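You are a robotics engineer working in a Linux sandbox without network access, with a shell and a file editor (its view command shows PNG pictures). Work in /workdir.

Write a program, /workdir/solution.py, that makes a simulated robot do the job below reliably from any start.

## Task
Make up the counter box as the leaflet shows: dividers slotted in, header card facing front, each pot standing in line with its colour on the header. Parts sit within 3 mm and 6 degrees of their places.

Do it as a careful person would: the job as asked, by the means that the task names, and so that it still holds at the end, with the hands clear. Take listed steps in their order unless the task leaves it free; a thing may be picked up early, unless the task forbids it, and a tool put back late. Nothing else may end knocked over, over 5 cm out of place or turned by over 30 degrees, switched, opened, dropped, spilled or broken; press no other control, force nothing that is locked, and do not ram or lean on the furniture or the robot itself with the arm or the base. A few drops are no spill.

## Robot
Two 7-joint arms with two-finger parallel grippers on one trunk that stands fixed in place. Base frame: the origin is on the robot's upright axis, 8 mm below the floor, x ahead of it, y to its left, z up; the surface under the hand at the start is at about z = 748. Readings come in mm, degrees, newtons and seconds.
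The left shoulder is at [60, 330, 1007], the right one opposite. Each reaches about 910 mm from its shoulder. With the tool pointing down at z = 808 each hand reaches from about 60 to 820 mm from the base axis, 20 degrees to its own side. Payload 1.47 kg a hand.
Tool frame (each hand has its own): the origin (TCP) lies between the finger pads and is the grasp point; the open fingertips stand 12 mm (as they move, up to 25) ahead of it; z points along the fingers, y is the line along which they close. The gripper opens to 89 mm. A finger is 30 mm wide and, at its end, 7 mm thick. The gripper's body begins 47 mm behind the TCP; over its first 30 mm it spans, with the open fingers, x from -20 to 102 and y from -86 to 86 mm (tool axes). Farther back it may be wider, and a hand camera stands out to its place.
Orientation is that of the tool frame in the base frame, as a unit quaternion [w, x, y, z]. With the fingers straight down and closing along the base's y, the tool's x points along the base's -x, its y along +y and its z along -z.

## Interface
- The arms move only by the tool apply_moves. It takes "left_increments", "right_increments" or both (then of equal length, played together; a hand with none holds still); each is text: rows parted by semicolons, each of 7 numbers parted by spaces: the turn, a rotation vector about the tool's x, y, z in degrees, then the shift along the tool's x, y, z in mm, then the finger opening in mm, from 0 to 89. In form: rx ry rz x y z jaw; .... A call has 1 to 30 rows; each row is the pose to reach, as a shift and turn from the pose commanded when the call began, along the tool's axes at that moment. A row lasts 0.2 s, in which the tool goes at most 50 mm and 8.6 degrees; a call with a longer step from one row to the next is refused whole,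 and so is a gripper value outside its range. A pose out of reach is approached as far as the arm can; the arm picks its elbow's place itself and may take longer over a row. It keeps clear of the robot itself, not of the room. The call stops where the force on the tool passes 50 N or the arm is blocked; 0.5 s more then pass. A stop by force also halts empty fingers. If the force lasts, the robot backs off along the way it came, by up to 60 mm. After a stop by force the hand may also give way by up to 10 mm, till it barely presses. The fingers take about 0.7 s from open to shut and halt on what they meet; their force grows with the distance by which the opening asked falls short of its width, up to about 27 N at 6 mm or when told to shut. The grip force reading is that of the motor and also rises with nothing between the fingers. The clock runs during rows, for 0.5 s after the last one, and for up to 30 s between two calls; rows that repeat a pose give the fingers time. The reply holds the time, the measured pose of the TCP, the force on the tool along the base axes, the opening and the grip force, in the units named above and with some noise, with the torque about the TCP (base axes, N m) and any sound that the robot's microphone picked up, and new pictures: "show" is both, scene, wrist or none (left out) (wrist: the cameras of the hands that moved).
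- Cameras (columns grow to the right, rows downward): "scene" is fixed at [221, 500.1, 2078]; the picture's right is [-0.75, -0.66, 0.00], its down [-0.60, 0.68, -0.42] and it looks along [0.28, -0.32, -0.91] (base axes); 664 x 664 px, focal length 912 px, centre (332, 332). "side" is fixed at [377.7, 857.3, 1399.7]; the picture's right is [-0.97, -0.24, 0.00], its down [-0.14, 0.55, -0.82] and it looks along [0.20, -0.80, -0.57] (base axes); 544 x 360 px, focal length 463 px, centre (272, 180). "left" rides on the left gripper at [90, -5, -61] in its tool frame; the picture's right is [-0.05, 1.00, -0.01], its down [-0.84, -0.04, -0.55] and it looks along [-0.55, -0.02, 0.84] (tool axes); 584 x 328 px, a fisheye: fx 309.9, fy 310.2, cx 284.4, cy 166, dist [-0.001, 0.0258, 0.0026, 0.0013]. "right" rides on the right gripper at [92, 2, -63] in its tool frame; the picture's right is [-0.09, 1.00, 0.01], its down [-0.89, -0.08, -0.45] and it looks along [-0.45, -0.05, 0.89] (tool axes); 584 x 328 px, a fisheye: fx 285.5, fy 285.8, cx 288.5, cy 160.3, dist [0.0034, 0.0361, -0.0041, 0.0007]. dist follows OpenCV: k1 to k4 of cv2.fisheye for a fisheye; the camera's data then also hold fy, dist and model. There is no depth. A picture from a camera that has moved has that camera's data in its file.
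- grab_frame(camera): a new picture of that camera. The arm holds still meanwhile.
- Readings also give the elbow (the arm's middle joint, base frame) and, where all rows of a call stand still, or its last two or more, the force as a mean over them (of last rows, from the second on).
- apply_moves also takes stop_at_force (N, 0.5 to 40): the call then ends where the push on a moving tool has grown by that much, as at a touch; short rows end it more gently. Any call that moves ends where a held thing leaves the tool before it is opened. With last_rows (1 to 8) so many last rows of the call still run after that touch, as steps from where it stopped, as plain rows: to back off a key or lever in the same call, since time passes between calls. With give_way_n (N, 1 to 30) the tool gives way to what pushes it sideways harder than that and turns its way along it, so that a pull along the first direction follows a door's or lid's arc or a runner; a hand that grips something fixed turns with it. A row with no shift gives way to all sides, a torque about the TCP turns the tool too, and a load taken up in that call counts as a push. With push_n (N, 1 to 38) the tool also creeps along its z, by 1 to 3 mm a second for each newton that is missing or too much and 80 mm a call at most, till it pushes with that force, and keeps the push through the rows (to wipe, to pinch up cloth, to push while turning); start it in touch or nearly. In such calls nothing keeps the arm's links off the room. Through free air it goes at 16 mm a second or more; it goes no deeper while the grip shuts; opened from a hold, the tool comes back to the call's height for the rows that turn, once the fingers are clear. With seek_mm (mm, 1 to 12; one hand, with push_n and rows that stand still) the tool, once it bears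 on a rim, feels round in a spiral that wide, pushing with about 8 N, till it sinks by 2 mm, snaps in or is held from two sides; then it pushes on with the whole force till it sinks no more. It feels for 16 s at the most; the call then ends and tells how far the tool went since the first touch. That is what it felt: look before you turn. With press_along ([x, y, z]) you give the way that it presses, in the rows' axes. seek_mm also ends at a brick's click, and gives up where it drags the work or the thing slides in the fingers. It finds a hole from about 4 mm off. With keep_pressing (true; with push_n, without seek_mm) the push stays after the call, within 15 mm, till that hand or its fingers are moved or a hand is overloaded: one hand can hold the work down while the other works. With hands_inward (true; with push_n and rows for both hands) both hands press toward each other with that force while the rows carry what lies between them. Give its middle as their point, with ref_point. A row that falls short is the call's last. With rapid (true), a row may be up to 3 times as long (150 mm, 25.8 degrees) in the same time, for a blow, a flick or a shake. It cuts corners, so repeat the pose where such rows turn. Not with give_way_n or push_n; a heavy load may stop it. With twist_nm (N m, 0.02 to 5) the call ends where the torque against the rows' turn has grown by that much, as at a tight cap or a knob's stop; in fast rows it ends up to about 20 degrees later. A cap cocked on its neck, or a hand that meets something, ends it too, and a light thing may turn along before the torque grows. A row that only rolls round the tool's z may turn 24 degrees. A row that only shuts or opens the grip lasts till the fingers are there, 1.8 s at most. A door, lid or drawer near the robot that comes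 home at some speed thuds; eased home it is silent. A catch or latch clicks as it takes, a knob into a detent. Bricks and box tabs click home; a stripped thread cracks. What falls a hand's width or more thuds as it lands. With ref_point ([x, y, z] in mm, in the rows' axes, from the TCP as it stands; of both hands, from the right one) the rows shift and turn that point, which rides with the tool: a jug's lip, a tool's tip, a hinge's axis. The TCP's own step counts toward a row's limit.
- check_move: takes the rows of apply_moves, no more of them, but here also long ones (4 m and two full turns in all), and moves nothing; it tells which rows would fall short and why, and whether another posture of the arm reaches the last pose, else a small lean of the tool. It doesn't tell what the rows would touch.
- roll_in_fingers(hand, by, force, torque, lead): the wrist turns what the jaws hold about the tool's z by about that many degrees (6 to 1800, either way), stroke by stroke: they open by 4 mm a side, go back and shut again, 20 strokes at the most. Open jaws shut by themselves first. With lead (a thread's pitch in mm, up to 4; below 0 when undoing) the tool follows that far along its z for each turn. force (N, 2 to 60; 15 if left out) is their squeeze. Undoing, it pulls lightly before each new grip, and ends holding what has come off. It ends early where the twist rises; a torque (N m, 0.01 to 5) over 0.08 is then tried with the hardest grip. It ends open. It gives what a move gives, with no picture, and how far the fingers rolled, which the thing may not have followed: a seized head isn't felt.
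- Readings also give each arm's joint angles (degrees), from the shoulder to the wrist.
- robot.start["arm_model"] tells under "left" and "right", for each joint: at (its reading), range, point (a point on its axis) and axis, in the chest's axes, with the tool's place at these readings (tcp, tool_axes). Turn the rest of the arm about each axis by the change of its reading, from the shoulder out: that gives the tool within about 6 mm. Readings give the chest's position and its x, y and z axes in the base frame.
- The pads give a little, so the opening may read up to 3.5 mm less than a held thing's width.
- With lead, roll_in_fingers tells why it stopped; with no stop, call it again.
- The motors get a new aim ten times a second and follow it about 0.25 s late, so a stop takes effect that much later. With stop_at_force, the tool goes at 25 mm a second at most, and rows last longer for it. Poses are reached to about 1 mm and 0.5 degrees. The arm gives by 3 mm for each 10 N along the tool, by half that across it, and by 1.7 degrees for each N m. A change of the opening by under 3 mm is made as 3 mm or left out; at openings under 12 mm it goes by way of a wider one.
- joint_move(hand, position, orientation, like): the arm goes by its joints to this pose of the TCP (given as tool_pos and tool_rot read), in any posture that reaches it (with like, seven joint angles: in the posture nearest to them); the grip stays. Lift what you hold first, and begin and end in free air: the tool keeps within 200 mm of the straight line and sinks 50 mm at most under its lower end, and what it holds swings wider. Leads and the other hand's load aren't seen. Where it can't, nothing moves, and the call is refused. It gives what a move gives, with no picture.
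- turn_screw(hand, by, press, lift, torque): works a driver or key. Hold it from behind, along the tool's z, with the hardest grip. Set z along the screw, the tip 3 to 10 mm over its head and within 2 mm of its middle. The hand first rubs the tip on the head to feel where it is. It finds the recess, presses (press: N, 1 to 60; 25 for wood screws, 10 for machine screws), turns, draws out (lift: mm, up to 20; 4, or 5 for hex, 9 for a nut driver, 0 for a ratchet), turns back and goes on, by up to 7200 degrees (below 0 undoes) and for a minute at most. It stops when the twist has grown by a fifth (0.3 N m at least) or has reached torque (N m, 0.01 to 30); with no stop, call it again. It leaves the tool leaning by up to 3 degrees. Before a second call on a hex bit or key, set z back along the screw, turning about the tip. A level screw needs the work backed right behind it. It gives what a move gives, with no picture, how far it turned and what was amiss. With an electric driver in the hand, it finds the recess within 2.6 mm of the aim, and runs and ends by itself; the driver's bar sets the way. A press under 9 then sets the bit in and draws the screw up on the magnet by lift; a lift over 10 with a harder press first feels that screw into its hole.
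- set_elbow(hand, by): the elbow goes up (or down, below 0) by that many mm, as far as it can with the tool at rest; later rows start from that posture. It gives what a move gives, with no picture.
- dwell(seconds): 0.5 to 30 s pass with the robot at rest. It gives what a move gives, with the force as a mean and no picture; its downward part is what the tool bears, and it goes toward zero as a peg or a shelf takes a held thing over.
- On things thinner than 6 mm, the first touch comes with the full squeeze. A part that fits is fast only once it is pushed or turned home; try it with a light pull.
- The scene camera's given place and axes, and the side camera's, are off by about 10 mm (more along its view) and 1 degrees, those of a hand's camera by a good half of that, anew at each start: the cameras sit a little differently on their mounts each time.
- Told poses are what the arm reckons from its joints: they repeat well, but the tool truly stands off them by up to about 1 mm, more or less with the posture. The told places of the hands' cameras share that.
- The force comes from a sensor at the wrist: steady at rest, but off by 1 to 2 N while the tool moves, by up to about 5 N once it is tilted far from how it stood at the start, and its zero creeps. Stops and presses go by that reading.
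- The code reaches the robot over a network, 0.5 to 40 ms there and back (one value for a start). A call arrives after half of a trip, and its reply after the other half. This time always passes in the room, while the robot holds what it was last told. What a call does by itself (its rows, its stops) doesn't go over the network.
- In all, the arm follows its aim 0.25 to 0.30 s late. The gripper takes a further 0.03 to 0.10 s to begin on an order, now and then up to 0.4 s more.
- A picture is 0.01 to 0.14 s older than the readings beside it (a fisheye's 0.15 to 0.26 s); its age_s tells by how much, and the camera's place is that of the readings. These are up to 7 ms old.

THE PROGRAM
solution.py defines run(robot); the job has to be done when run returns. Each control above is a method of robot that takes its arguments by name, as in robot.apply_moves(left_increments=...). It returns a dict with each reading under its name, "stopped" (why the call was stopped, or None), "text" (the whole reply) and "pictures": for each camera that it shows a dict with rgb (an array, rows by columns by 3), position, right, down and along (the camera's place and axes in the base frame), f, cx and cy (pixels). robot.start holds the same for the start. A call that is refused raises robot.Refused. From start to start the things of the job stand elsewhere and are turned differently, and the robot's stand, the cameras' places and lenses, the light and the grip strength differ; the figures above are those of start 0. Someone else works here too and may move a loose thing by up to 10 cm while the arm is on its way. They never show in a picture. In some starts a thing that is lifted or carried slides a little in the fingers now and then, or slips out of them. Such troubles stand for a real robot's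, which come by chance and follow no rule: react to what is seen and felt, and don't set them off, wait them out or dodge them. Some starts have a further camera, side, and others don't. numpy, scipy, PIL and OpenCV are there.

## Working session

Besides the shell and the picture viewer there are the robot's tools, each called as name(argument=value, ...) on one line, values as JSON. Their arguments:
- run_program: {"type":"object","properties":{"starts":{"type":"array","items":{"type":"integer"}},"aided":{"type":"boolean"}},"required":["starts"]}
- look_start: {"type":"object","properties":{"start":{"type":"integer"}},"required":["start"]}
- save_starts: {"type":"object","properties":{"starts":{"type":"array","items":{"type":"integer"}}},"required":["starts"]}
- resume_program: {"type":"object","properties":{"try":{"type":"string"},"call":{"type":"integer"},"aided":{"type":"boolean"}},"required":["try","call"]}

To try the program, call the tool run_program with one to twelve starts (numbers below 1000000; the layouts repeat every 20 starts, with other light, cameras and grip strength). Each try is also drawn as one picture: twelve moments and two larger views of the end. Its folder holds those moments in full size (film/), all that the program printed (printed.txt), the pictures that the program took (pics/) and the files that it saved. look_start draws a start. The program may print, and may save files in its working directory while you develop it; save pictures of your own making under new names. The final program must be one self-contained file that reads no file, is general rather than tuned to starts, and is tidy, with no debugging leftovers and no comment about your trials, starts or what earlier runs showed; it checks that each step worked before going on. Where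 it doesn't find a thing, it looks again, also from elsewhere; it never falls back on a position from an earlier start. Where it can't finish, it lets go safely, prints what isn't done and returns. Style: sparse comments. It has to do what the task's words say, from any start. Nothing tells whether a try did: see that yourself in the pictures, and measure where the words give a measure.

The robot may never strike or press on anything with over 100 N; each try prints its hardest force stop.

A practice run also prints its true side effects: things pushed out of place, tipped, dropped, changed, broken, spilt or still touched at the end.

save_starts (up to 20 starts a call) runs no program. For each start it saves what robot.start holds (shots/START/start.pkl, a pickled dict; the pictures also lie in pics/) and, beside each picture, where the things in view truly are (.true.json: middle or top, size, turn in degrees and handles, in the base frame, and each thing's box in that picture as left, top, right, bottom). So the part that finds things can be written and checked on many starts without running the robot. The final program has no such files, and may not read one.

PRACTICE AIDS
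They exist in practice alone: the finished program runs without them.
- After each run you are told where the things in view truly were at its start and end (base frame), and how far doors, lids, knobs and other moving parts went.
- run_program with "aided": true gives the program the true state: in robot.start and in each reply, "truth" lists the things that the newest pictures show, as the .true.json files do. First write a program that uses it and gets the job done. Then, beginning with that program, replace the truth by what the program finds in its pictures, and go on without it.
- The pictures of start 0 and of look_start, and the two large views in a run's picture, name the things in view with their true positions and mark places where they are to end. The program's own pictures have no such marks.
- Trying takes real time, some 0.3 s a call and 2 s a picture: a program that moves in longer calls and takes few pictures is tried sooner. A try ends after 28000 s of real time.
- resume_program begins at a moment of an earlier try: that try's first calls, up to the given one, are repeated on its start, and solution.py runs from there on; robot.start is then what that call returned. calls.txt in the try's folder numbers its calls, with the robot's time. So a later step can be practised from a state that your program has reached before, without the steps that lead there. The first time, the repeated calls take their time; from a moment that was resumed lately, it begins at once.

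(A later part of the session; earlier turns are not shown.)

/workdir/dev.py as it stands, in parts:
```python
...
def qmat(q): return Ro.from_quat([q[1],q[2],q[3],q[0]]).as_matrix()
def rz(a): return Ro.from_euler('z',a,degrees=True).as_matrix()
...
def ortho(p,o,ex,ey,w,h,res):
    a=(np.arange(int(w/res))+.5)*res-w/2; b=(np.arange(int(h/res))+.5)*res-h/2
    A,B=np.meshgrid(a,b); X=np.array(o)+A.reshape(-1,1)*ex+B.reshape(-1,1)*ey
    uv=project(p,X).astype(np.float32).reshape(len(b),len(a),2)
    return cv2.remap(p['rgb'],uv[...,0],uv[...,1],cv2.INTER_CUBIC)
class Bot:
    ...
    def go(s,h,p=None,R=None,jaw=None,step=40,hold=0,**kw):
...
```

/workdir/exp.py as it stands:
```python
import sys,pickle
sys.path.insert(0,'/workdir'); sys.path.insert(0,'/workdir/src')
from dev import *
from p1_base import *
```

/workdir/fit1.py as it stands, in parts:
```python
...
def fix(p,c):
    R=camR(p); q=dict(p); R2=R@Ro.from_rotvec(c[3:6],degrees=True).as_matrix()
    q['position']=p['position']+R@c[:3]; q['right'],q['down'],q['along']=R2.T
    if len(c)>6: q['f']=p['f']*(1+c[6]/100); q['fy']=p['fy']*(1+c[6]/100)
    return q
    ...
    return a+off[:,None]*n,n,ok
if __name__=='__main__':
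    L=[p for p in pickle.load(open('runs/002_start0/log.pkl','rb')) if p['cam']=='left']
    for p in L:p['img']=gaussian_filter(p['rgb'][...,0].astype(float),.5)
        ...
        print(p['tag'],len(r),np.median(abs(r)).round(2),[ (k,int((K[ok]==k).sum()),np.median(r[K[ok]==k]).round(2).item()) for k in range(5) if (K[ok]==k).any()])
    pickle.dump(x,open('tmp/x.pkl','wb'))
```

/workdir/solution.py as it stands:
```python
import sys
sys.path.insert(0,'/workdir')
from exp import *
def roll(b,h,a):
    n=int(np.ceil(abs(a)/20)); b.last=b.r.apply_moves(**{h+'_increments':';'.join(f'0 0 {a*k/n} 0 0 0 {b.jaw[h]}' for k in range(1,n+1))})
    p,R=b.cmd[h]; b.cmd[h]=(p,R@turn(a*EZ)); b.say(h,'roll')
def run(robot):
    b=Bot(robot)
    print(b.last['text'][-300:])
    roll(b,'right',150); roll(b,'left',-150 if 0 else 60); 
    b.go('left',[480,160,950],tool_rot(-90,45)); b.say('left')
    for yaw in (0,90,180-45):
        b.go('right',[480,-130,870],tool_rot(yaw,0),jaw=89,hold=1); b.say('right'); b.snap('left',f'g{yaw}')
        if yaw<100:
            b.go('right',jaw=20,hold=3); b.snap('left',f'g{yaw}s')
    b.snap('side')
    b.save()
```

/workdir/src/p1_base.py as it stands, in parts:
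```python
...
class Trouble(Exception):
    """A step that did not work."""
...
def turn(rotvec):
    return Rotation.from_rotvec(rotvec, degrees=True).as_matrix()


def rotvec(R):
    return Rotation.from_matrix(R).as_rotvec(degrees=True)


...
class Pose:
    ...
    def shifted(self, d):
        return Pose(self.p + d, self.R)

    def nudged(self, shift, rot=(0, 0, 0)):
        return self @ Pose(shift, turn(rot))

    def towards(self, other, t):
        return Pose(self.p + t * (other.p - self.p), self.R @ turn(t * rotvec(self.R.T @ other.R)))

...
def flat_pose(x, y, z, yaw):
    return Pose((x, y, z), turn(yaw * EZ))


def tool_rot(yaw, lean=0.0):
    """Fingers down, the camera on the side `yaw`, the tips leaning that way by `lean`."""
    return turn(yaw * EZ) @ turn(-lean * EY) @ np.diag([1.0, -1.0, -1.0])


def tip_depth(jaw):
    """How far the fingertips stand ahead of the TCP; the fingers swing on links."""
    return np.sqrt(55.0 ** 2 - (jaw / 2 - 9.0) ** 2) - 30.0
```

```bash
cd /workdir; python3 -c "
from dev import *
L=pickle.load(open('runs/004_start0/log.pkl','rb'))
ims=[]
for k,ax in ((0,0),(1,0),(2,1),(3,1)):
    p=L[k]; t=np.array(p['read']['right_tool_pos']); R=qmat(p['read']['right_tool_rot'])
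    im=ortho(p,t-R[:,2]*60,R[:,ax],R[:,2],260,200,.3)
    im=(255*(im/255.)**.6).astype(np.uint8)
    for a in range(-120,121,20):
        x=int((a+130)/.3); cv2.line(im,(x,0),(x,im.shape[0]),(255,0,0) if a==0 else (90,200,90),1); cv2.putText(im,str(a),(x+2,12),0,.45,(255,255,0),1)
    for a in range(-160,41,20):
        y=int((a+160)/.3); cv2.line(im,(0,y),(im.shape[1],y),(255,0,0) if a==0 else (90,200,90),1); cv2.putText(im,str(a),(2,y-2),0,.45,(255,255,0),1)
    ims.append(im)
cv2.imwrite('tmp/a.png',np.vstack([np.hstack(ims[:2]),np.hstack(ims[2:])])[...,::-1])
"
```

```text
(no output)
```

View /workdir/tmp/a.png

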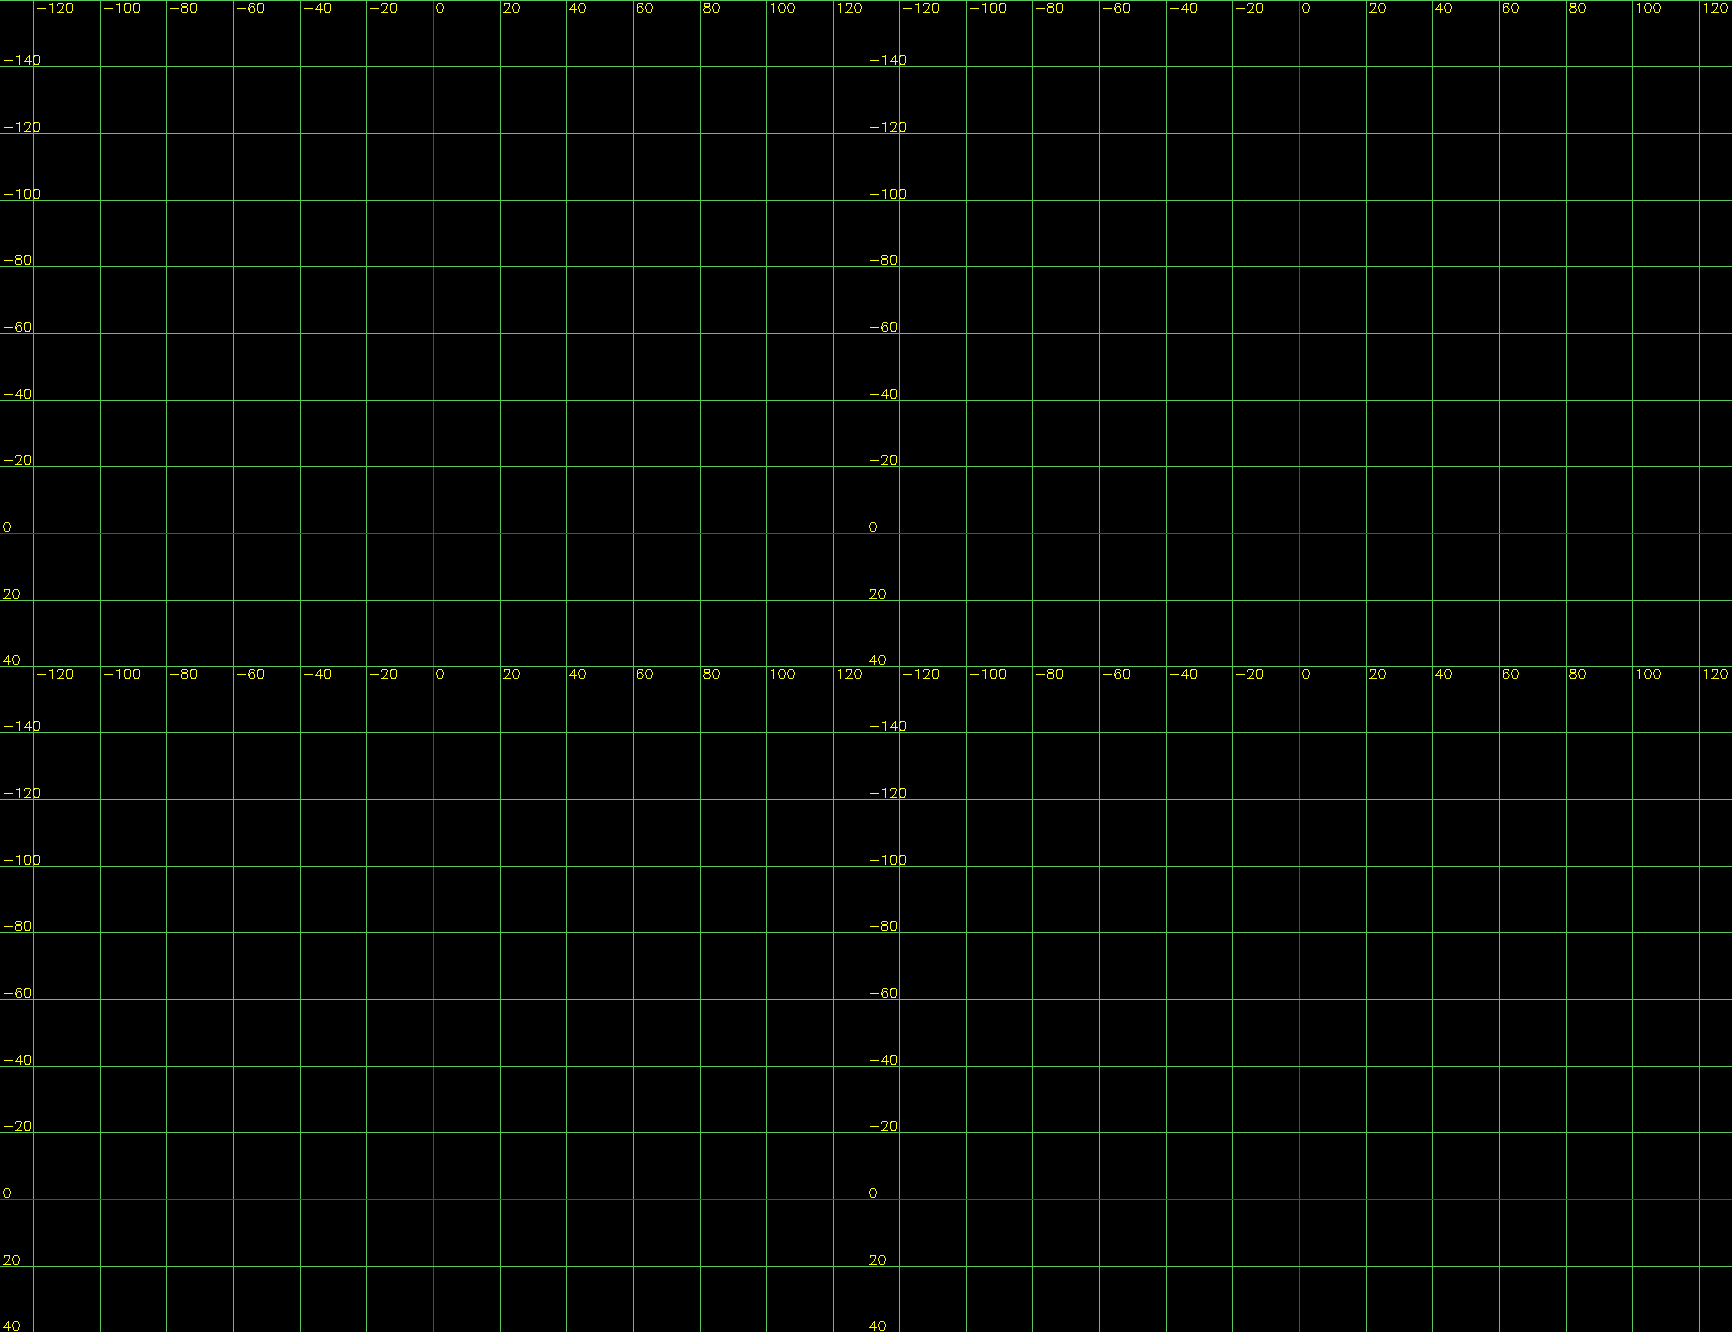

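```bash
cd /workdir; python3 - <<'E'
s=open('solution.py').read()
s=s.replace("roll(b,'left',-150 if 0 else 60); ","roll(b,'left',-160)").replace("b.go('left',[480,160,950],tool_rot(-90,45))","b.go('left',[520,130,930],turn(-75*EX)@tool_rot(0,0)@turn(15*EY))")
s=s.replace("    print(b.last['text'][-300:])\n","").replace("(0,90,180-45)","(0,90)")
open('solution.py','w').write(s)
E
cat > g.py <<'E'
from dev import *
import sys
L=pickle.load(open(sys.argv[1]+'/log.pkl','rb'))
ims=[]
for k,ax in ((0,0),(1,0),(2,1),(3,1)):
    p=L[k]; t=np.array(p['read']['right_tool_pos']); R=qmat(p['read']['right_tool_rot'])
    im=ortho(p,t-R[:,2]*60,R[:,ax],R[:,2],260,200,.33)
    im=(255*(im/255.)**.6).astype(np.uint8)
    for a in range(-120,121,20):
        x=int((a+130)/.33); cv2.line(im,(x,0),(x,im.shape[0]),(255,0,0) if a==0 else (90,200,90),1); cv2.putText(im,str(a),(x+2,12),0,.45,(255,255,0),1)
    for a in range(-160,41,20):
        y=int((a+160)/.33); cv2.line(im,(0,y),(im.shape[1],y),(255,0,0) if a==0 else (90,200,90),1); cv2.putText(im,str(a),(2,y-2),0,.45,(255,255,0),1)
    ims.append(im)
cv2.imwrite('tmp/a.png',np.vstack([np.hstack(ims[:2]),np.hstack(ims[2:])])[...,::-1])
E
```

```text
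(no output)
```

run_program(starts=[0])

```text
start 0: the program ran to its end; ended at 16 s after 12 calls; force stops 0; side effects: none; picture: runs/005_start0/film.png
truly, at the start (base frame, mm): long divider middle [744.0, 78.0, 773.0], turned 95.0 degrees; short divider middle [727.0, -124.0, 773.0], turned -180.0 degrees; short divider middle [727.0, -160.0, 773.0], turned -180.0 degrees; short divider middle [727.0, -196.0, 773.0], turned -180.0 degrees; short divider middle [727.0, -232.0, 773.0], turned 180.0 degrees; header card middle [815.0, 257.0, 817.0], turned -106.0 degrees; red bolt pot middle [672.0, 351.0, 777.0], turned -114.0 degrees; red bolt pot middle [629.0, -125.0, 777.0], turned -72.0 degrees; gold bolt pot middle [464.0, -139.0, 777.0], turned -39.0 degrees; gold bolt pot middle [503.0, 254.0, 777.0], turned 1.0 degrees; green bolt pot middle [587.0, 354.0, 777.0], turned 60.0 degrees; green bolt pot middle [679.0, 426.0, 777.0], turned 136.0 degrees; blue bolt pot middle [623.0, -215.0, 777.0], turned 116.0 degrees; blue bolt pot middle [651.0, 275.0, 777.0], turned 168.0 degrees; purple bolt pot middle [731.0, 248.0, 777.0], turned -164.0 degrees; purple bolt pot middle [550.0, -220.0, 777.0], turned -108.0 degrees
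truly, at the end (base frame, mm): long divider middle [744.0, 78.0, 773.0], turned 95.0 degrees; short divider middle [727.0, -124.0, 773.0], turned -180.0 degrees; short divider middle [727.0, -160.0, 773.0], turned -180.0 degrees; short divider middle [727.0, -196.0, 773.0], turned -180.0 degrees; short divider middle [727.0, -232.0, 773.0], turned 180.0 degrees; header card middle [815.0, 257.0, 817.0], turned -106.0 degrees; red bolt pot middle [672.0, 351.0, 777.0], turned -114.0 degrees; red bolt pot middle [629.0, -125.0, 777.0], turned -72.0 degrees; gold bolt pot middle [464.0, -139.0, 777.0], turned -39.0 degrees; gold bolt pot middle [503.0, 254.0, 777.0], turned 1.0 degrees; green bolt pot middle [587.0, 354.0, 777.0], turned 60.0 degrees; green bolt pot middle [679.0, 426.0, 777.0], turned 136.0 degrees; blue bolt pot middle [623.0, -215.0, 777.0], turned 116.0 degrees; blue bolt pot middle [651.0, 275.0, 777.0], turned 168.0 degrees; purple bolt pot middle [731.0, 248.0, 777.0], turned -164.0 degrees; purple bolt pot middle [550.0, -220.0, 777.0], turned -108.0 degrees
roll r t 2.2 [ 426.9 -177.7 1020.9] err [-0.1  0.7  0.2] [ 0.08 -0.    0.02] F [0.3, 0.0, -0.2] T [-0.01, 0.04, 0.01] gap 88.7 0.1 J [43, -16, -18, 124, -5, 71, -2]  
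roll l t 4.4 [ 433.   164.3 1047.4] err [0.1 0.3 0.1] [0.   0.   0.19] F [0.1, 0.0, 0.1] T [0.0, 0.0, 0.0] gap 88.7 0.2 J [21, -13, 2, 118, 0, 75, 3]  
 l t 7.2 [519.8 130.3 930.1] err [-0.2  0.3  0.1] [-0.01  0.02 -0.09] F [-0.2, 0.6, 0.0] T [-0.01, -0.01, 0.02] gap 88.7 0.0 J [18, 9, -19, 136, 95, 72, -57]  
 r t 8.9 [ 479.6 -130.1  870.4] err [-0.4 -0.1  0.4] [ 0.34 -0.11  0.  ] F [0.2, 0.3, 0.0] T [-0.05, 0.04, 0.0] gap 88.7 0.1 J [41, 6, -16, 126, 2, 47, 23]  
 r t 14.1 [ 480.3 -129.8  869.9] err [ 0.3  0.2 -0.1] [-0.    0.16  0.16] F [0.0, 0.1, 0.1] T [-0.02, 0.0, -0.01] gap 88.7 0.1 J [34, 6, -9, 126, 1, 47, -65]
```

```bash
cd /workdir; python3 g.py runs/005_start0
```

```text
(no output)
```

View /workdir/tmp/a.png

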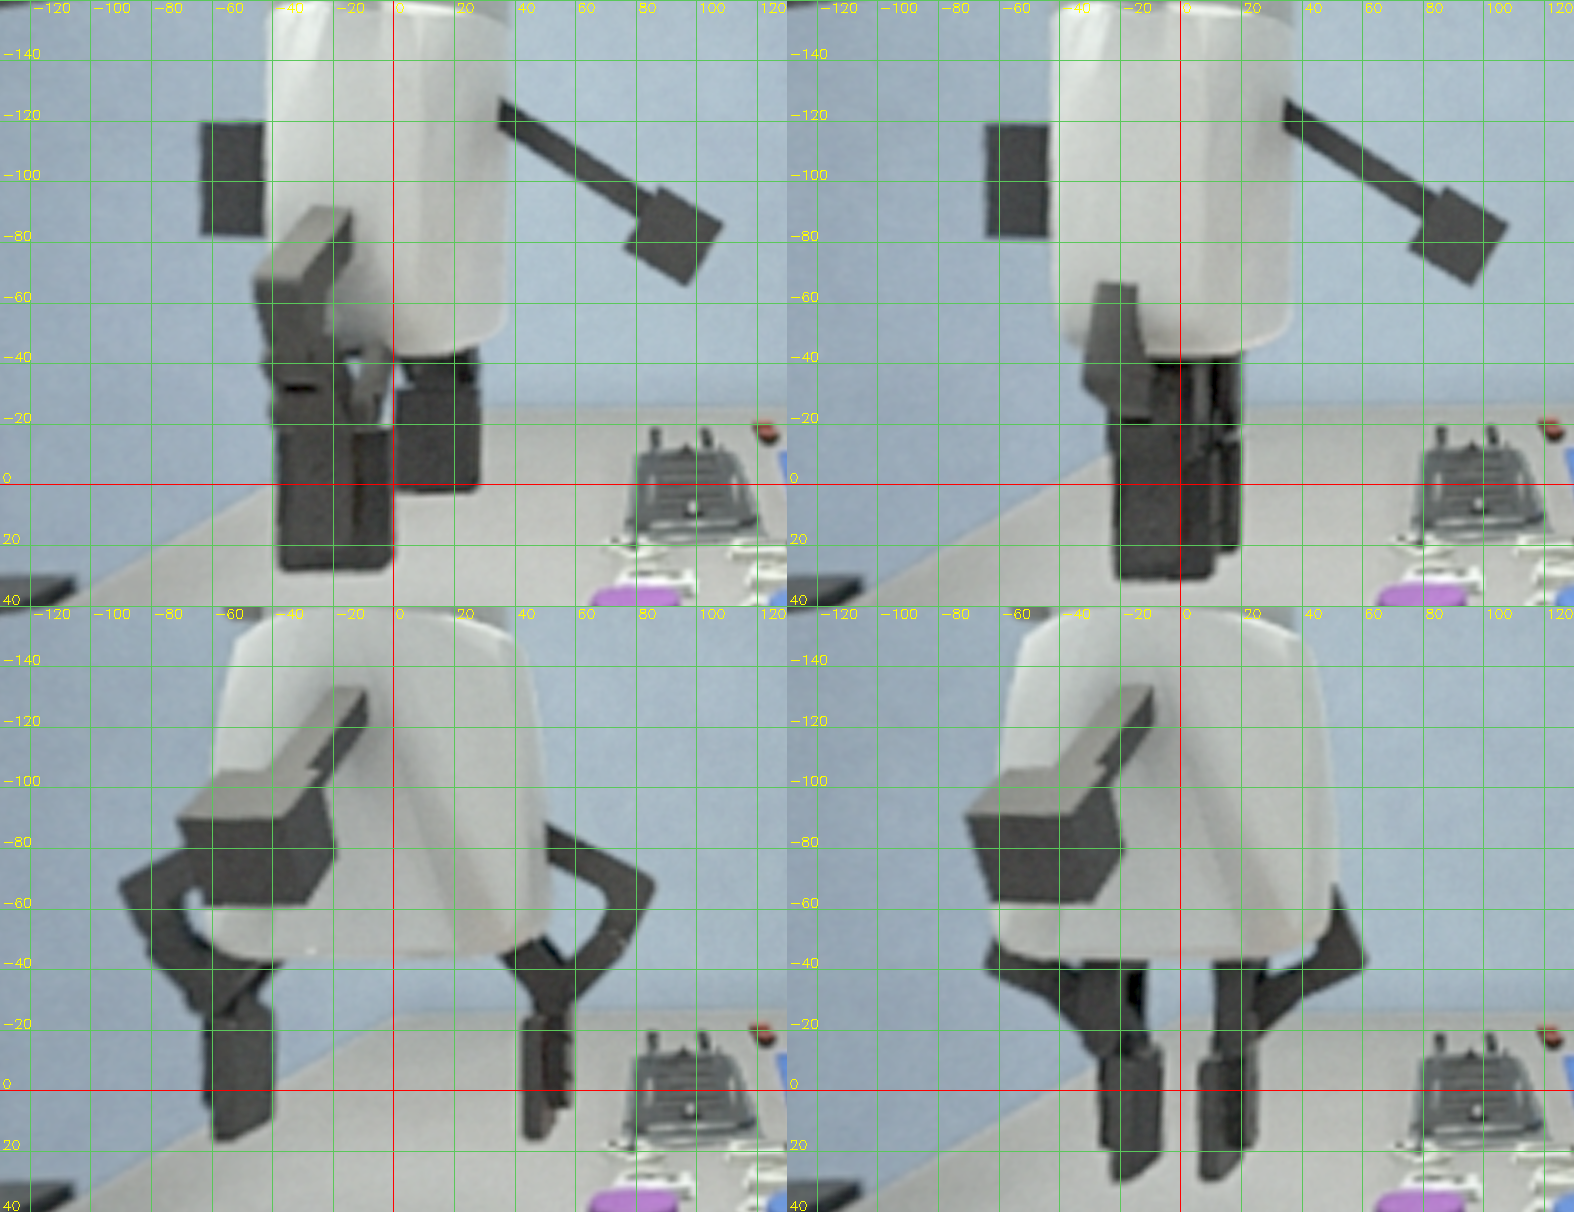

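```bash
cd /workdir; cat > g2.py <<'E'
from dev import *
from fit1 import fix
x=pickle.load(open('tmp/x.pkl','rb')); c=x[4:10]
L=[p for p in pickle.load(open('runs/003_start0/log.pkl','rb'))]
L2=[p for p in pickle.load(open('runs/002_start0/log.pkl','rb'))]
def grid(p,o,ex,ey,w,h,res,step=10,gam=.6):
    im=ortho(p,o,np.array(ex),np.array(ey),w,h,res); im=(255*(im/255.)**gam).astype(np.uint8); ov=im.copy()
    for a in range(-int(w/2/step)*step,int(w/2)+1,step):
        X=int((a+w/2)/res); cv2.line(ov,(X,0),(X,im.shape[0]),(255,0,0) if a==0 else (0,255,255),1); cv2.putText(im,str(a),(X-8,10),0,.35,(255,0,0),1)
    for a in range(-int(h/2/step)*step,int(h/2)+1,step):
        Y=int((a+h/2)/res); cv2.line(ov,(0,Y),(im.shape[1],Y),(255,0,0) if a==0 else (0,255,255),1); cv2.putText(im,str(a),(2,Y+3),0,.35,(255,0,0),1)
    return cv2.addWeighted(im,.7,ov,.3,0)
if __name__=='__main__':
    e=rz(95)[:,0]; n=rz(5)[:,0]
    a=grid(fix(L[5],c),np.array([744,78,773])-1.5*n,-e,[0,0,-1],320,60,.2)
    b=grid(fix(L[4],c),np.array([744,78,770]),-e,-n,320,70,.2)
    e=rz(-106)[:,0]; n=rz(-16)[:,0]
    d=grid(fix(L2[7],c),np.array([815,257,817])-1.5*n,e,[0,0,-1],320,150,.2)
    cv2.imwrite('tmp/a.png',np.vstack([a,b,d])[...,::-1])
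E
python3 g2.py
```

```text
(no output)
```

View /workdir/tmp/a.png

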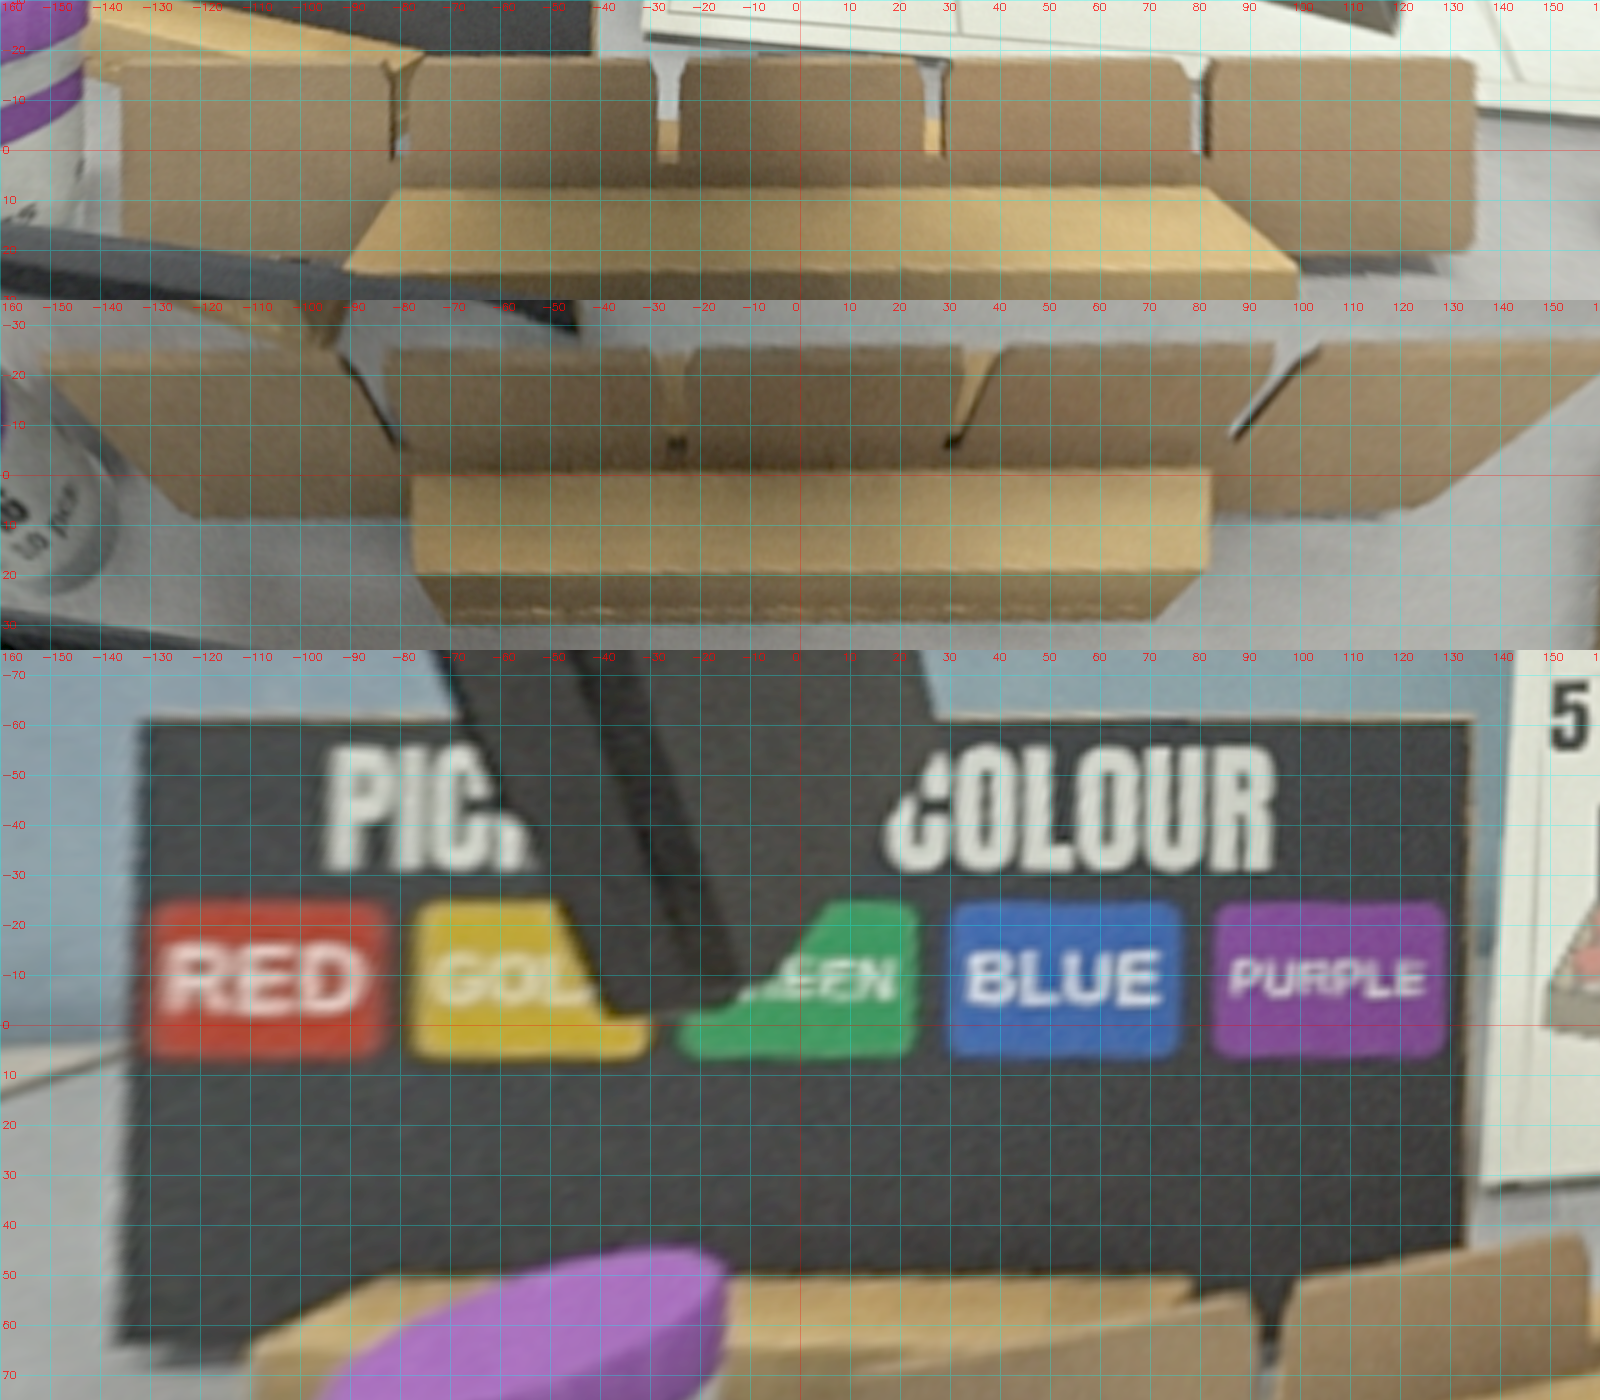

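```bash
cd /workdir; cat > src/p2_arm.py <<'E'


# ---------------------------------------------------------------- arms

STRETCH = 648.9           # shoulder to wrist, arm straight
WRIST_BACK, WRIST_SIDE = 246.7, 76.0
OPEN = 89.0


class Arm:
    """Moves one hand through absolute poses and keeps track of the commanded one."""

    def __init__(self, robot, name):
        self.robot, self.name, self.reply = robot, name, robot.start
        self.side = 1.0 if name == "left" else -1.0
        model = robot.start["arm_model"][name]
        self.shoulder = np.array(robot.start["chest position"]) + model["point"][0]
        self.roll_sense = np.sign(np.dot(model["axis"][6], model["tool_axes"][2]))
        self.aim, self.jaw = self.pose, min(self.gap, OPEN)
        self.mount = np.zeros(6)

    def read(self, key):
        return self.reply[f"{self.name}_{key}"]

    @property
    def pose(self):
        w, x, y, z = self.read("tool_rot")
        return Pose(self.read("tool_pos"), Rotation.from_quat([x, y, z, w]).as_matrix())

    @property
    def gap(self):
        return self.read("finger_gap")

    @property
    def force(self):
        return np.array(self.read("wrist_force"))

    def slack(self, pose):
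        """Reach that is left over at this pose of the tool, in mm."""
        d = pose.p - self.shoulder
        along = d @ pose.R[:, 2]
        across = np.sqrt(max(d @ d - along ** 2, 0.0))
        return STRETCH - np.hypot(along - WRIST_BACK, across - WRIST_SIDE)

    def play(self, rows, **options):
        """Runs (pose, jaw) rows; returns why they were stopped, if they were."""
        for first in range(0, len(rows), 30):
            part, back = rows[first:first + 30], self.aim.inv()
            steps = [(back @ pose, jaw) for pose, jaw in part]
            text = ";".join(" ".join(f"{v:.4f}" for v in (*rotvec(s.R), *s.p, jaw)) for s, jaw in steps)
            try:
                self.reply = self.robot.apply_moves(**{f"{self.name}_increments": text}, **options)
            except self.robot.Refused as refusal:
                raise Trouble(f"a move was refused: {refusal}") from None
            self.aim, self.jaw = part[-1]
            stopped = self.reply["stopped"] or next((k for k in self.reply if "out of reach" in k), None)
            if stopped:
                self.aim = self.pose
                return stopped
        return None

    def rows(self, path, jaw=None, step=45.0, angle=8.0):
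        jaw, here, rows = self.jaw if jaw is None else jaw, self.aim, []
        for goal in path:
            far, turned = here.gap(goal)
            count = max(1, int(np.ceil(max(far / step, turned / angle))))
            rows += [(here.towards(goal, k / count), jaw) for k in range(1, count + 1)]
            here = goal
        return rows

    def move(self, *path, jaw=None, step=45.0, angle=8.0, rest=0, **options):
        rows = self.rows(path, jaw, step, angle)
        return self.play(rows + rows[-1:] * rest, **options)

    def roll(self, angle):
        count = int(np.ceil(abs(angle) / 20))
        return self.play([(self.aim.nudged((0, 0, 0), EZ * angle * k / count), self.jaw)
                          for k in range(1, count + 1)])

    def centre_wrist(self):
        self.roll(-self.roll_sense * self.read("joint angles")[6])

    def set_jaw(self, jaw):
        return self.play([(self.aim, jaw)] * 2)

    def settle(self, goal):
        """Takes out what the joints' friction leaves over."""
        for _ in range(4):
            now = self.pose
            far, turned = now.gap(goal)
            if far < 0.4 and turned < 0.2 or far > 5:
                break
            self.move(self.aim.towards(self.aim @ now.inv() @ goal, 0.6))
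        self.aim = goal
E
cat > exp.py <<'E'
import sys,pickle,glob
sys.path.insert(0,'/workdir')
for f in sorted(glob.glob('/workdir/src/p*.py')):
    exec(compile(open(f).read(),f,'exec'),globals())
np.set_printoptions(precision=2,suppress=True,linewidth=200)
LOG=[]
def say(a,tag=''):
    r=a.reply; p=a.pose
    extra={k:v for k,v in r.items() if not k.startswith(('left_','right_','chest')) and k not in('text','clock','stopped','truth','pictures','arm_model') and 'allow a turn' not in k and not k.startswith('stopped')}
    print(tag,a.name[0],r['clock'],p.p,'err',p.p-a.aim.p,'F',a.read('wrist_force'),'T',a.read('torque'),'gap',a.gap,a.read('finger_force'),'slack %.0f'%a.slack(p),[int(j) for j in a.read('joint angles')],(r['stopped'] or '')[:90],extra or '')
def snap(robot,cam,tag='',arms=()):
    r=robot.grab_frame(camera=cam); p=dict(r['pictures'][cam]); p.update(tag=tag,cam=cam,truth=r.get('truth'),arms={a.name:(a.pose.p,a.pose.R,a.gap) for a in arms}); LOG.append(p); return p
def truth(robot,name,cam='side'):
    t=snap(robot,cam,name)['truth']
    print('   TRUTH',name,[([int(c) for c in x['centre']],x['yaw'],x['tilt'],x['foot_top_z']) for x in t if name in x['name']])
def save(): pickle.dump(LOG,open('log.pkl','wb'))
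E
cat > solution.py <<'E'
import sys
sys.path.insert(0,'/workdir')
from exp import *
def run(robot):
    L,R=Arm(robot,'left'),Arm(robot,'right')
    L.centre_wrist(); R.centre_wrist()
    box=flat_pose(611.7,85.3,796.4,-4.36)
    card=flat_pose(744,78,792,-85)   # top edge middle, x along the card
    lean=12
    def grip(off,lean,depth):
        Rt=tool_rot(0,lean); return Pose(np.array([off,0,-depth])-Rt[:,2]*24.5,Rt)
    g=grip(0,lean,17)
    pick=card@g
    L.move(pick.shifted(EZ*90),jaw=24); say(L,'over'); snap(robot,'left','over',(L,R))
    L.move(pick,step=20); say(L,'at')
    L.set_jaw(0); say(L,'shut'); snap(robot,'left','shut',(L,R))
    L.move(pick.shifted(EZ*70),step=15,rest=2); say(L,'lift'); truth(robot,'long')
    seat=box@flat_pose(0,0,-4,-90)@g
    L.move(seat.shifted(EZ*55)); L.settle(seat.shifted(EZ*55)); say(L,'hover'); snap(robot,'left','hover',(L,R))
    R.move(Pose([440,-90,900],tool_rot(90,0))); say(R)
    R.move(Pose([470,-20,880],turn(-50*EY)@tool_rot(90,15))); say(R); snap(robot,'right','helper',(L,R))
    for dx,dy in ((0,2.5),(0,-2.5),(3,0),(-3,0),(0,1.5),(0,-1.5),(0,0)):
        s=seat.shifted(box.R@[dx,dy,0])
        L.move(s.shifted(EZ*48)); L.settle(s.shifted(EZ*48))
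        L.move(s.shifted(EZ*30),step=3,stop_at_force=6); say(L,f'try {dx} {dy}')
        if (dx,dy)!=(0,0): L.move(s.shifted(EZ*48))
    L.move(seat.shifted(-EZ*3),step=4,stop_at_force=10); say(L,'down'); truth(robot,'long')
    L.set_jaw(16); say(L,'open')
    L.move(seat.shifted(EZ*70)); truth(robot,'long'); snap(robot,'left','done',(L,R))
    save()
E
```

```text
(no output)
```

run_program(starts=[0], aided=true)

```text
start 0: the program ran to its end; ended at 70 s after 72 calls; force stops 0; side effects: none; picture: runs/006_start0/film.png
truly, at the start (base frame, mm): long divider middle [744.0, 78.0, 773.0], turned 95.0 degrees; short divider middle [727.0, -124.0, 773.0], turned -180.0 degrees; short divider middle [727.0, -160.0, 773.0], turned -180.0 degrees; short divider middle [727.0, -196.0, 773.0], turned -180.0 degrees; short divider middle [727.0, -232.0, 773.0], turned 180.0 degrees; header card middle [815.0, 257.0, 817.0], turned -106.0 degrees; red bolt pot middle [672.0, 351.0, 777.0], turned -114.0 degrees; red bolt pot middle [629.0, -125.0, 777.0], turned -72.0 degrees; gold bolt pot middle [464.0, -139.0, 777.0], turned -39.0 degrees; gold bolt pot middle [503.0, 254.0, 777.0], turned 1.0 degrees; green bolt pot middle [587.0, 354.0, 777.0], turned 60.0 degrees; green bolt pot middle [679.0, 426.0, 777.0], turned 136.0 degrees; blue bolt pot middle [623.0, -215.0, 777.0], turned 116.0 degrees; blue bolt pot middle [651.0, 275.0, 777.0], turned 168.0 degrees; purple bolt pot middle [731.0, 248.0, 777.0], turned -164.0 degrees; purple bolt pot middle [550.0, -220.0, 777.0], turned -108.0 degrees
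truly, at the end (base frame, mm): long divider middle [613.0, 85.0, 774.0], turned 86.0 degrees; short divider middle [727.0, -124.0, 773.0], turned -180.0 degrees; short divider middle [727.0, -160.0, 773.0], turned -180.0 degrees; short divider middle [727.0, -196.0, 773.0], turned -180.0 degrees; short divider middle [727.0, -232.0, 773.0], turned 180.0 degrees; header card middle [815.0, 257.0, 817.0], turned -106.0 degrees; red bolt pot middle [672.0, 351.0, 777.0], turned -114.0 degrees; red bolt pot middle [629.0, -125.0, 777.0], turned -72.0 degrees; gold bolt pot middle [464.0, -139.0, 777.0], turned -39.0 degrees; gold bolt pot middle [503.0, 254.0, 777.0], turned 1.0 degrees; green bolt pot middle [587.0, 354.0, 777.0], turned 60.0 degrees; green bolt pot middle [679.0, 426.0, 777.0], turned 136.0 degrees; blue bolt pot middle [623.0, -215.0, 777.0], turned 116.0 degrees; blue bolt pot middle [651.0, 275.0, 777.0], turned 168.0 degrees; purple bolt pot middle [731.0, 248.0, 777.0], turned -164.0 degrees; purple bolt pot middle [550.0, -220.0, 777.0], turned -108.0 degrees
.  799.6] err [-0.46 -0.07  0.64] F [0.1, -0.1, 0.2] T [0.03, -0.02, 0.01] gap 2.9 23.9 slack 18 [13, 62, 6, 49, 6, 63, -71]  
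lift l 12.1 [743.6  83.1 869. ] err [0.04 0.03 0.04] F [0.0, 0.0, 0.0] T [-0.01, -0.01, 0.0] gap 2.9 23.9 slack 11 [13, 60, 6, 43, 5, 72, -69]  
   TRUTH long [([744, 78, 843], 95.0, 0, [824.0, 862.0])]
hover l 16.6 [612.8  89.8 854.4] err [ 0.71 -0.58  0.04] F [-0.4, 0.1, 0.1] T [-0.01, -0.05, 0.01] gap 2.9 24.1 slack 130 [12, 30, 8, 96, 9, 50, -80]  
 r 18.8 [440.2 -89.6 900.5] err [0.2 0.4 0.5] F [0.1, 0.1, 0.0] T [-0.02, 0.03, 0.01] gap 88.7 0.1 slack 249 [50, 1, -17, 127, 0, 51, -57]  
 r 20.8 [470.7 -19.7 880.3] err [0.7 0.3 0.3] F [0.6, 0.0, 0.4] T [-0.01, 0.12, 0.03] gap 88.7 0.0 slack 366 [46, 4, -8, 136, -127, 16, 62]  
try 0 2.5 l 26.7 [613.2  92.  835.9] err [0. 0. 0.] F [0.0, 0.1, 0.2] T [-0.01, 0.0, 0.01] gap 2.9 23.9 slack 134 [12, 31, 8, 97, 8, 48, -79] stopped in row 6 (left hand): the force on the tool changed by as much as was asked; the c 
try 0 -2.5 l 33.2 [611.7  88.2 828.7] err [-0.2   0.31 -0.66] F [0.1, 1.5, 0.5] T [0.05, 0.0, -0.01] gap 2.9 23.6 slack 134 [13, 32, 8, 97, 8, 47, -79]  
try 3 0 l 39.2 [614.8  90.2 842.1] err [0. 0. 0.] F [-0.8, 0.7, 0.6] T [0.1, 0.01, -0.12] gap 3.2 24.0 slack 130 [12, 31, 9, 96, 8, 49, -80] stopped in row 4 (left hand): the force on the tool changed by as much as was asked; the c 
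try -3 0 l 45.4 [609.8  91.5 842.2] err [0. 0. 0.] F [-0.1, 0.9, 0.8] T [-0.1, -0.01, -0.02] gap 2.9 23.8 slack 135 [11, 30, 9, 98, 9, 48, -80] stopped in row 5 (left hand): the force on the tool changed by as much as was asked; the c 
try 0 1.5 l 51.9 [611.6  90.5 829.5] err [-0.6  -1.37  0.14] F [0.7, -2.8, 1.3] T [0.06, -0.02, -0.04] gap 2.9 24.1 slack 135 [12, 31, 9, 98, 9, 46, -80]  
try 0 -1.5 l 58.4 [611.8  89.4 829.1] err [-0.17  0.52 -0.26] F [-0.1, 0.0, 0.2] T [0.02, -0.02, 0.0] gap 2.9 23.9 slack 135 [11, 32, 9, 98, 8, 47, -80]  
try 0 0 l 65.0 [612.8  89.9 829.7] err [ 0.71 -0.48  0.34] F [0.1, 0.2, 0.1] T [-0.04, 0.0, 0.0] gap 2.9 23.8 slack 135 [11, 32, 9, 98, 8, 47, -80]  
down l 67.4 [613.   89.7 800. ] err [ 0.91 -0.68  3.64] F [-0.7, 1.0, 4.2] T [-0.5, 0.05, -0.03] gap 2.9 24.1 slack 138 [11, 35, 10, 99, 9, 43, -81]  
   TRUTH long [([613, 85, 774], 86.0, 0, [755.0, 793.0])]
open l 69.0 [612.9  89.6 799.9] err [ 0.81 -0.78  3.54] F [0.0, -0.3, 0.3] T [0.04, 0.0, -0.01] gap 16.0 0.0 slack 138 [11, 35, 10, 99, 9, 43, -81]  
   TRUTH long [([613, 85, 774], 86.0, 0, [755.0, 793.0])]
```

```bash
cd /workdir; cat > v.py <<'E'
import sys,pickle,cv2,numpy as np
L=pickle.load(open(sys.argv[1]+'/log.pkl','rb'))
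tags=sys.argv[2:]
P=[p for p in L if p['tag'] in tags or (not tags and p['cam'] in('left','right'))]
ims=[]
for p in P:
    im=cv2.resize(p['rgb'][...,::-1],(800,450),interpolation=cv2.INTER_CUBIC); cv2.putText(im,p['cam']+' '+p['tag'],(3,14),0,.5,(0,255,255),1); ims.append(im)
if len(ims)%2: ims.append(ims[0]*0)
cv2.imwrite('tmp/a.png',np.vstack([np.hstack(ims[i:i+2]) for i in range(0,len(ims),2)]))
E
python3 v.py runs/006_start0 over hover helper done; tail -2 runs/006_start0/calls.txt
```

```text
71 70.2 s grab_frame
72 70.2 s grab_frame
```

View /workdir/tmp/a.png

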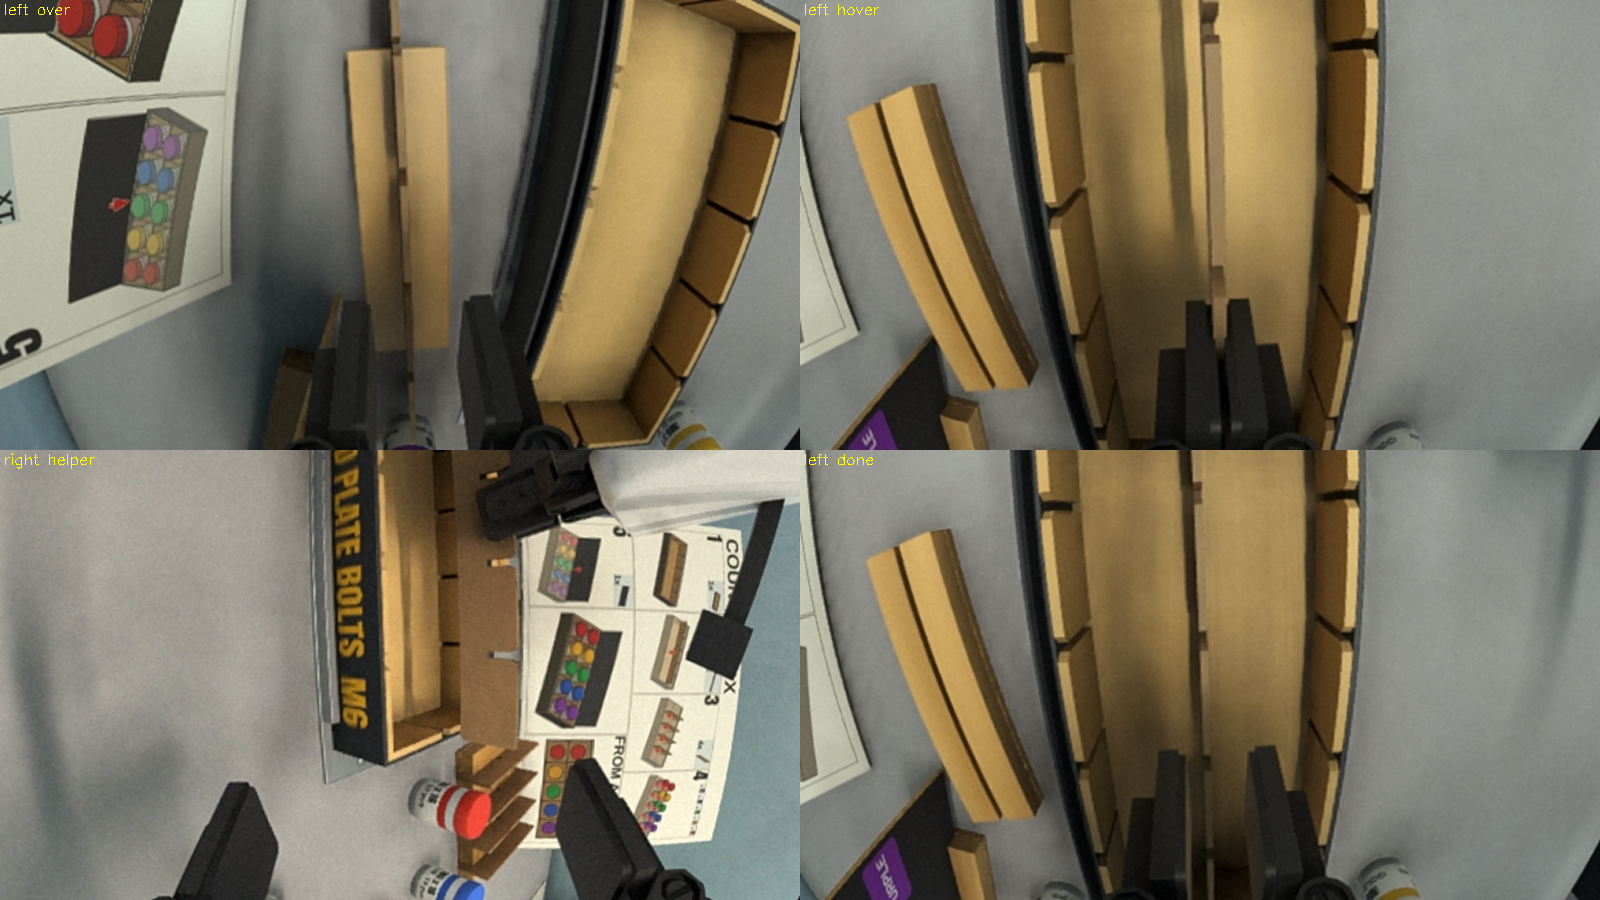

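```bash
cd /workdir; tail -5 runs/006_start0/calls.txt; cat > solution.py <<'E'
import sys
sys.path.insert(0,'/workdir')
from exp import *
def grip(off,lean,depth,jaw=3):
    Rt=tool_rot(0,lean); return Pose(np.array([off,0,-depth])-Rt[:,2]*tip_depth(jaw),Rt)
def run(robot):
    print([k for k in robot.start if not k.startswith(('left','right'))])
    L,R=Arm(robot,'left'),Arm(robot,'right')
    box=flat_pose(611.7,85.3,796.4,-4.36)
    L.move(Pose([480,330,950],tool_rot(-20,10)))
    R.move(Pose([520,-120,930],tool_rot(20,10)))
    card=flat_pose(727,-124,792,0)
    g=grip(-26,20,15)
    pick=card@g
    R.move(pick.shifted(EZ*80),jaw=20); say(R,'over'); snap(robot,'right','over',(L,R))
    R.settle(pick.shifted(EZ*80))
    R.move(pick,step=20); say(R,'at')
    R.set_jaw(0); say(R,'shut'); snap(robot,'right','shut',(L,R))
    R.move(pick.shifted(EZ*80),step=15,rest=2); say(R,'lift'); truth(robot,'short'); snap(robot,'right','lift',(L,R))
    seat=box@flat_pose(0,79.5,-4,0)@g
    R.move(seat.shifted(EZ*70)); R.settle(seat.shifted(EZ*70)); say(R,'hover'); snap(robot,'right','hover',(L,R))
    L.move(Pose([560,340,880],tool_rot(-90,75))); say(L); snap(robot,'left','helper',(L,R))
    for dx,dy in ((2.5,0),(-2.5,0),(0,2),(0,0)):
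        s=seat.shifted(box.R@[dx,dy,0])
        R.move(s.shifted(EZ*48)); R.settle(s.shifted(EZ*48))
        R.move(s.shifted(EZ*30),step=3,stop_at_force=10); say(R,f'try {dx} {dy}')
        if (dx,dy)!=(0,0): R.move(s.shifted(EZ*48))
    R.move(seat.shifted(-EZ*3),step=4,stop_at_force=10); say(R,'down'); truth(robot,'short')
    R.set_jaw(14); say(R,'open')
    R.move(seat.shifted(EZ*70)); truth(robot,'short'); snap(robot,'right','done',(L,R))
    # pot
    g=grip(0,15,11,38)
    pick=flat_pose(629,-125,806,0)@g
    R.move(pick.shifted(EZ*80),jaw=60); snap(robot,'right','potover',(L,R)); R.move(pick,step=20); R.set_jaw(0); say(R,'potshut'); 
    R.move(pick.shifted(EZ*70),rest=2); say(R,'potlift'); snap(robot,'right','potlift',(L,R)); truth(robot,'red')
    seat=box@flat_pose(25.7,106,16.3,0)@g
    R.move(seat.shifted(EZ*70)); R.settle(seat.shifted(EZ*70)); R.move(seat.shifted(EZ*8),step=15); R.settle(seat.shifted(EZ*8))
    R.move(seat.shifted(-EZ*4),step=2,stop_at_force=3); say(R,'potdown'); truth(robot,'red')
    R.set_jaw(46); R.move(R.aim.shifted(EZ*70),step=20); truth(robot,'red'); print(seat@g.inv()).p if 0 else print((seat@g.inv()).p)
    snap(robot,'right','potdone',(L,R))
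    R.move(Pose([480,-250,950],tool_rot(20,10)))
    save()
E
```

```text
68 67.4 s grab_frame
69 69.0 s apply_moves
70 70.1 s apply_moves
71 70.2 s grab_frame
72 70.2 s grab_frame
```

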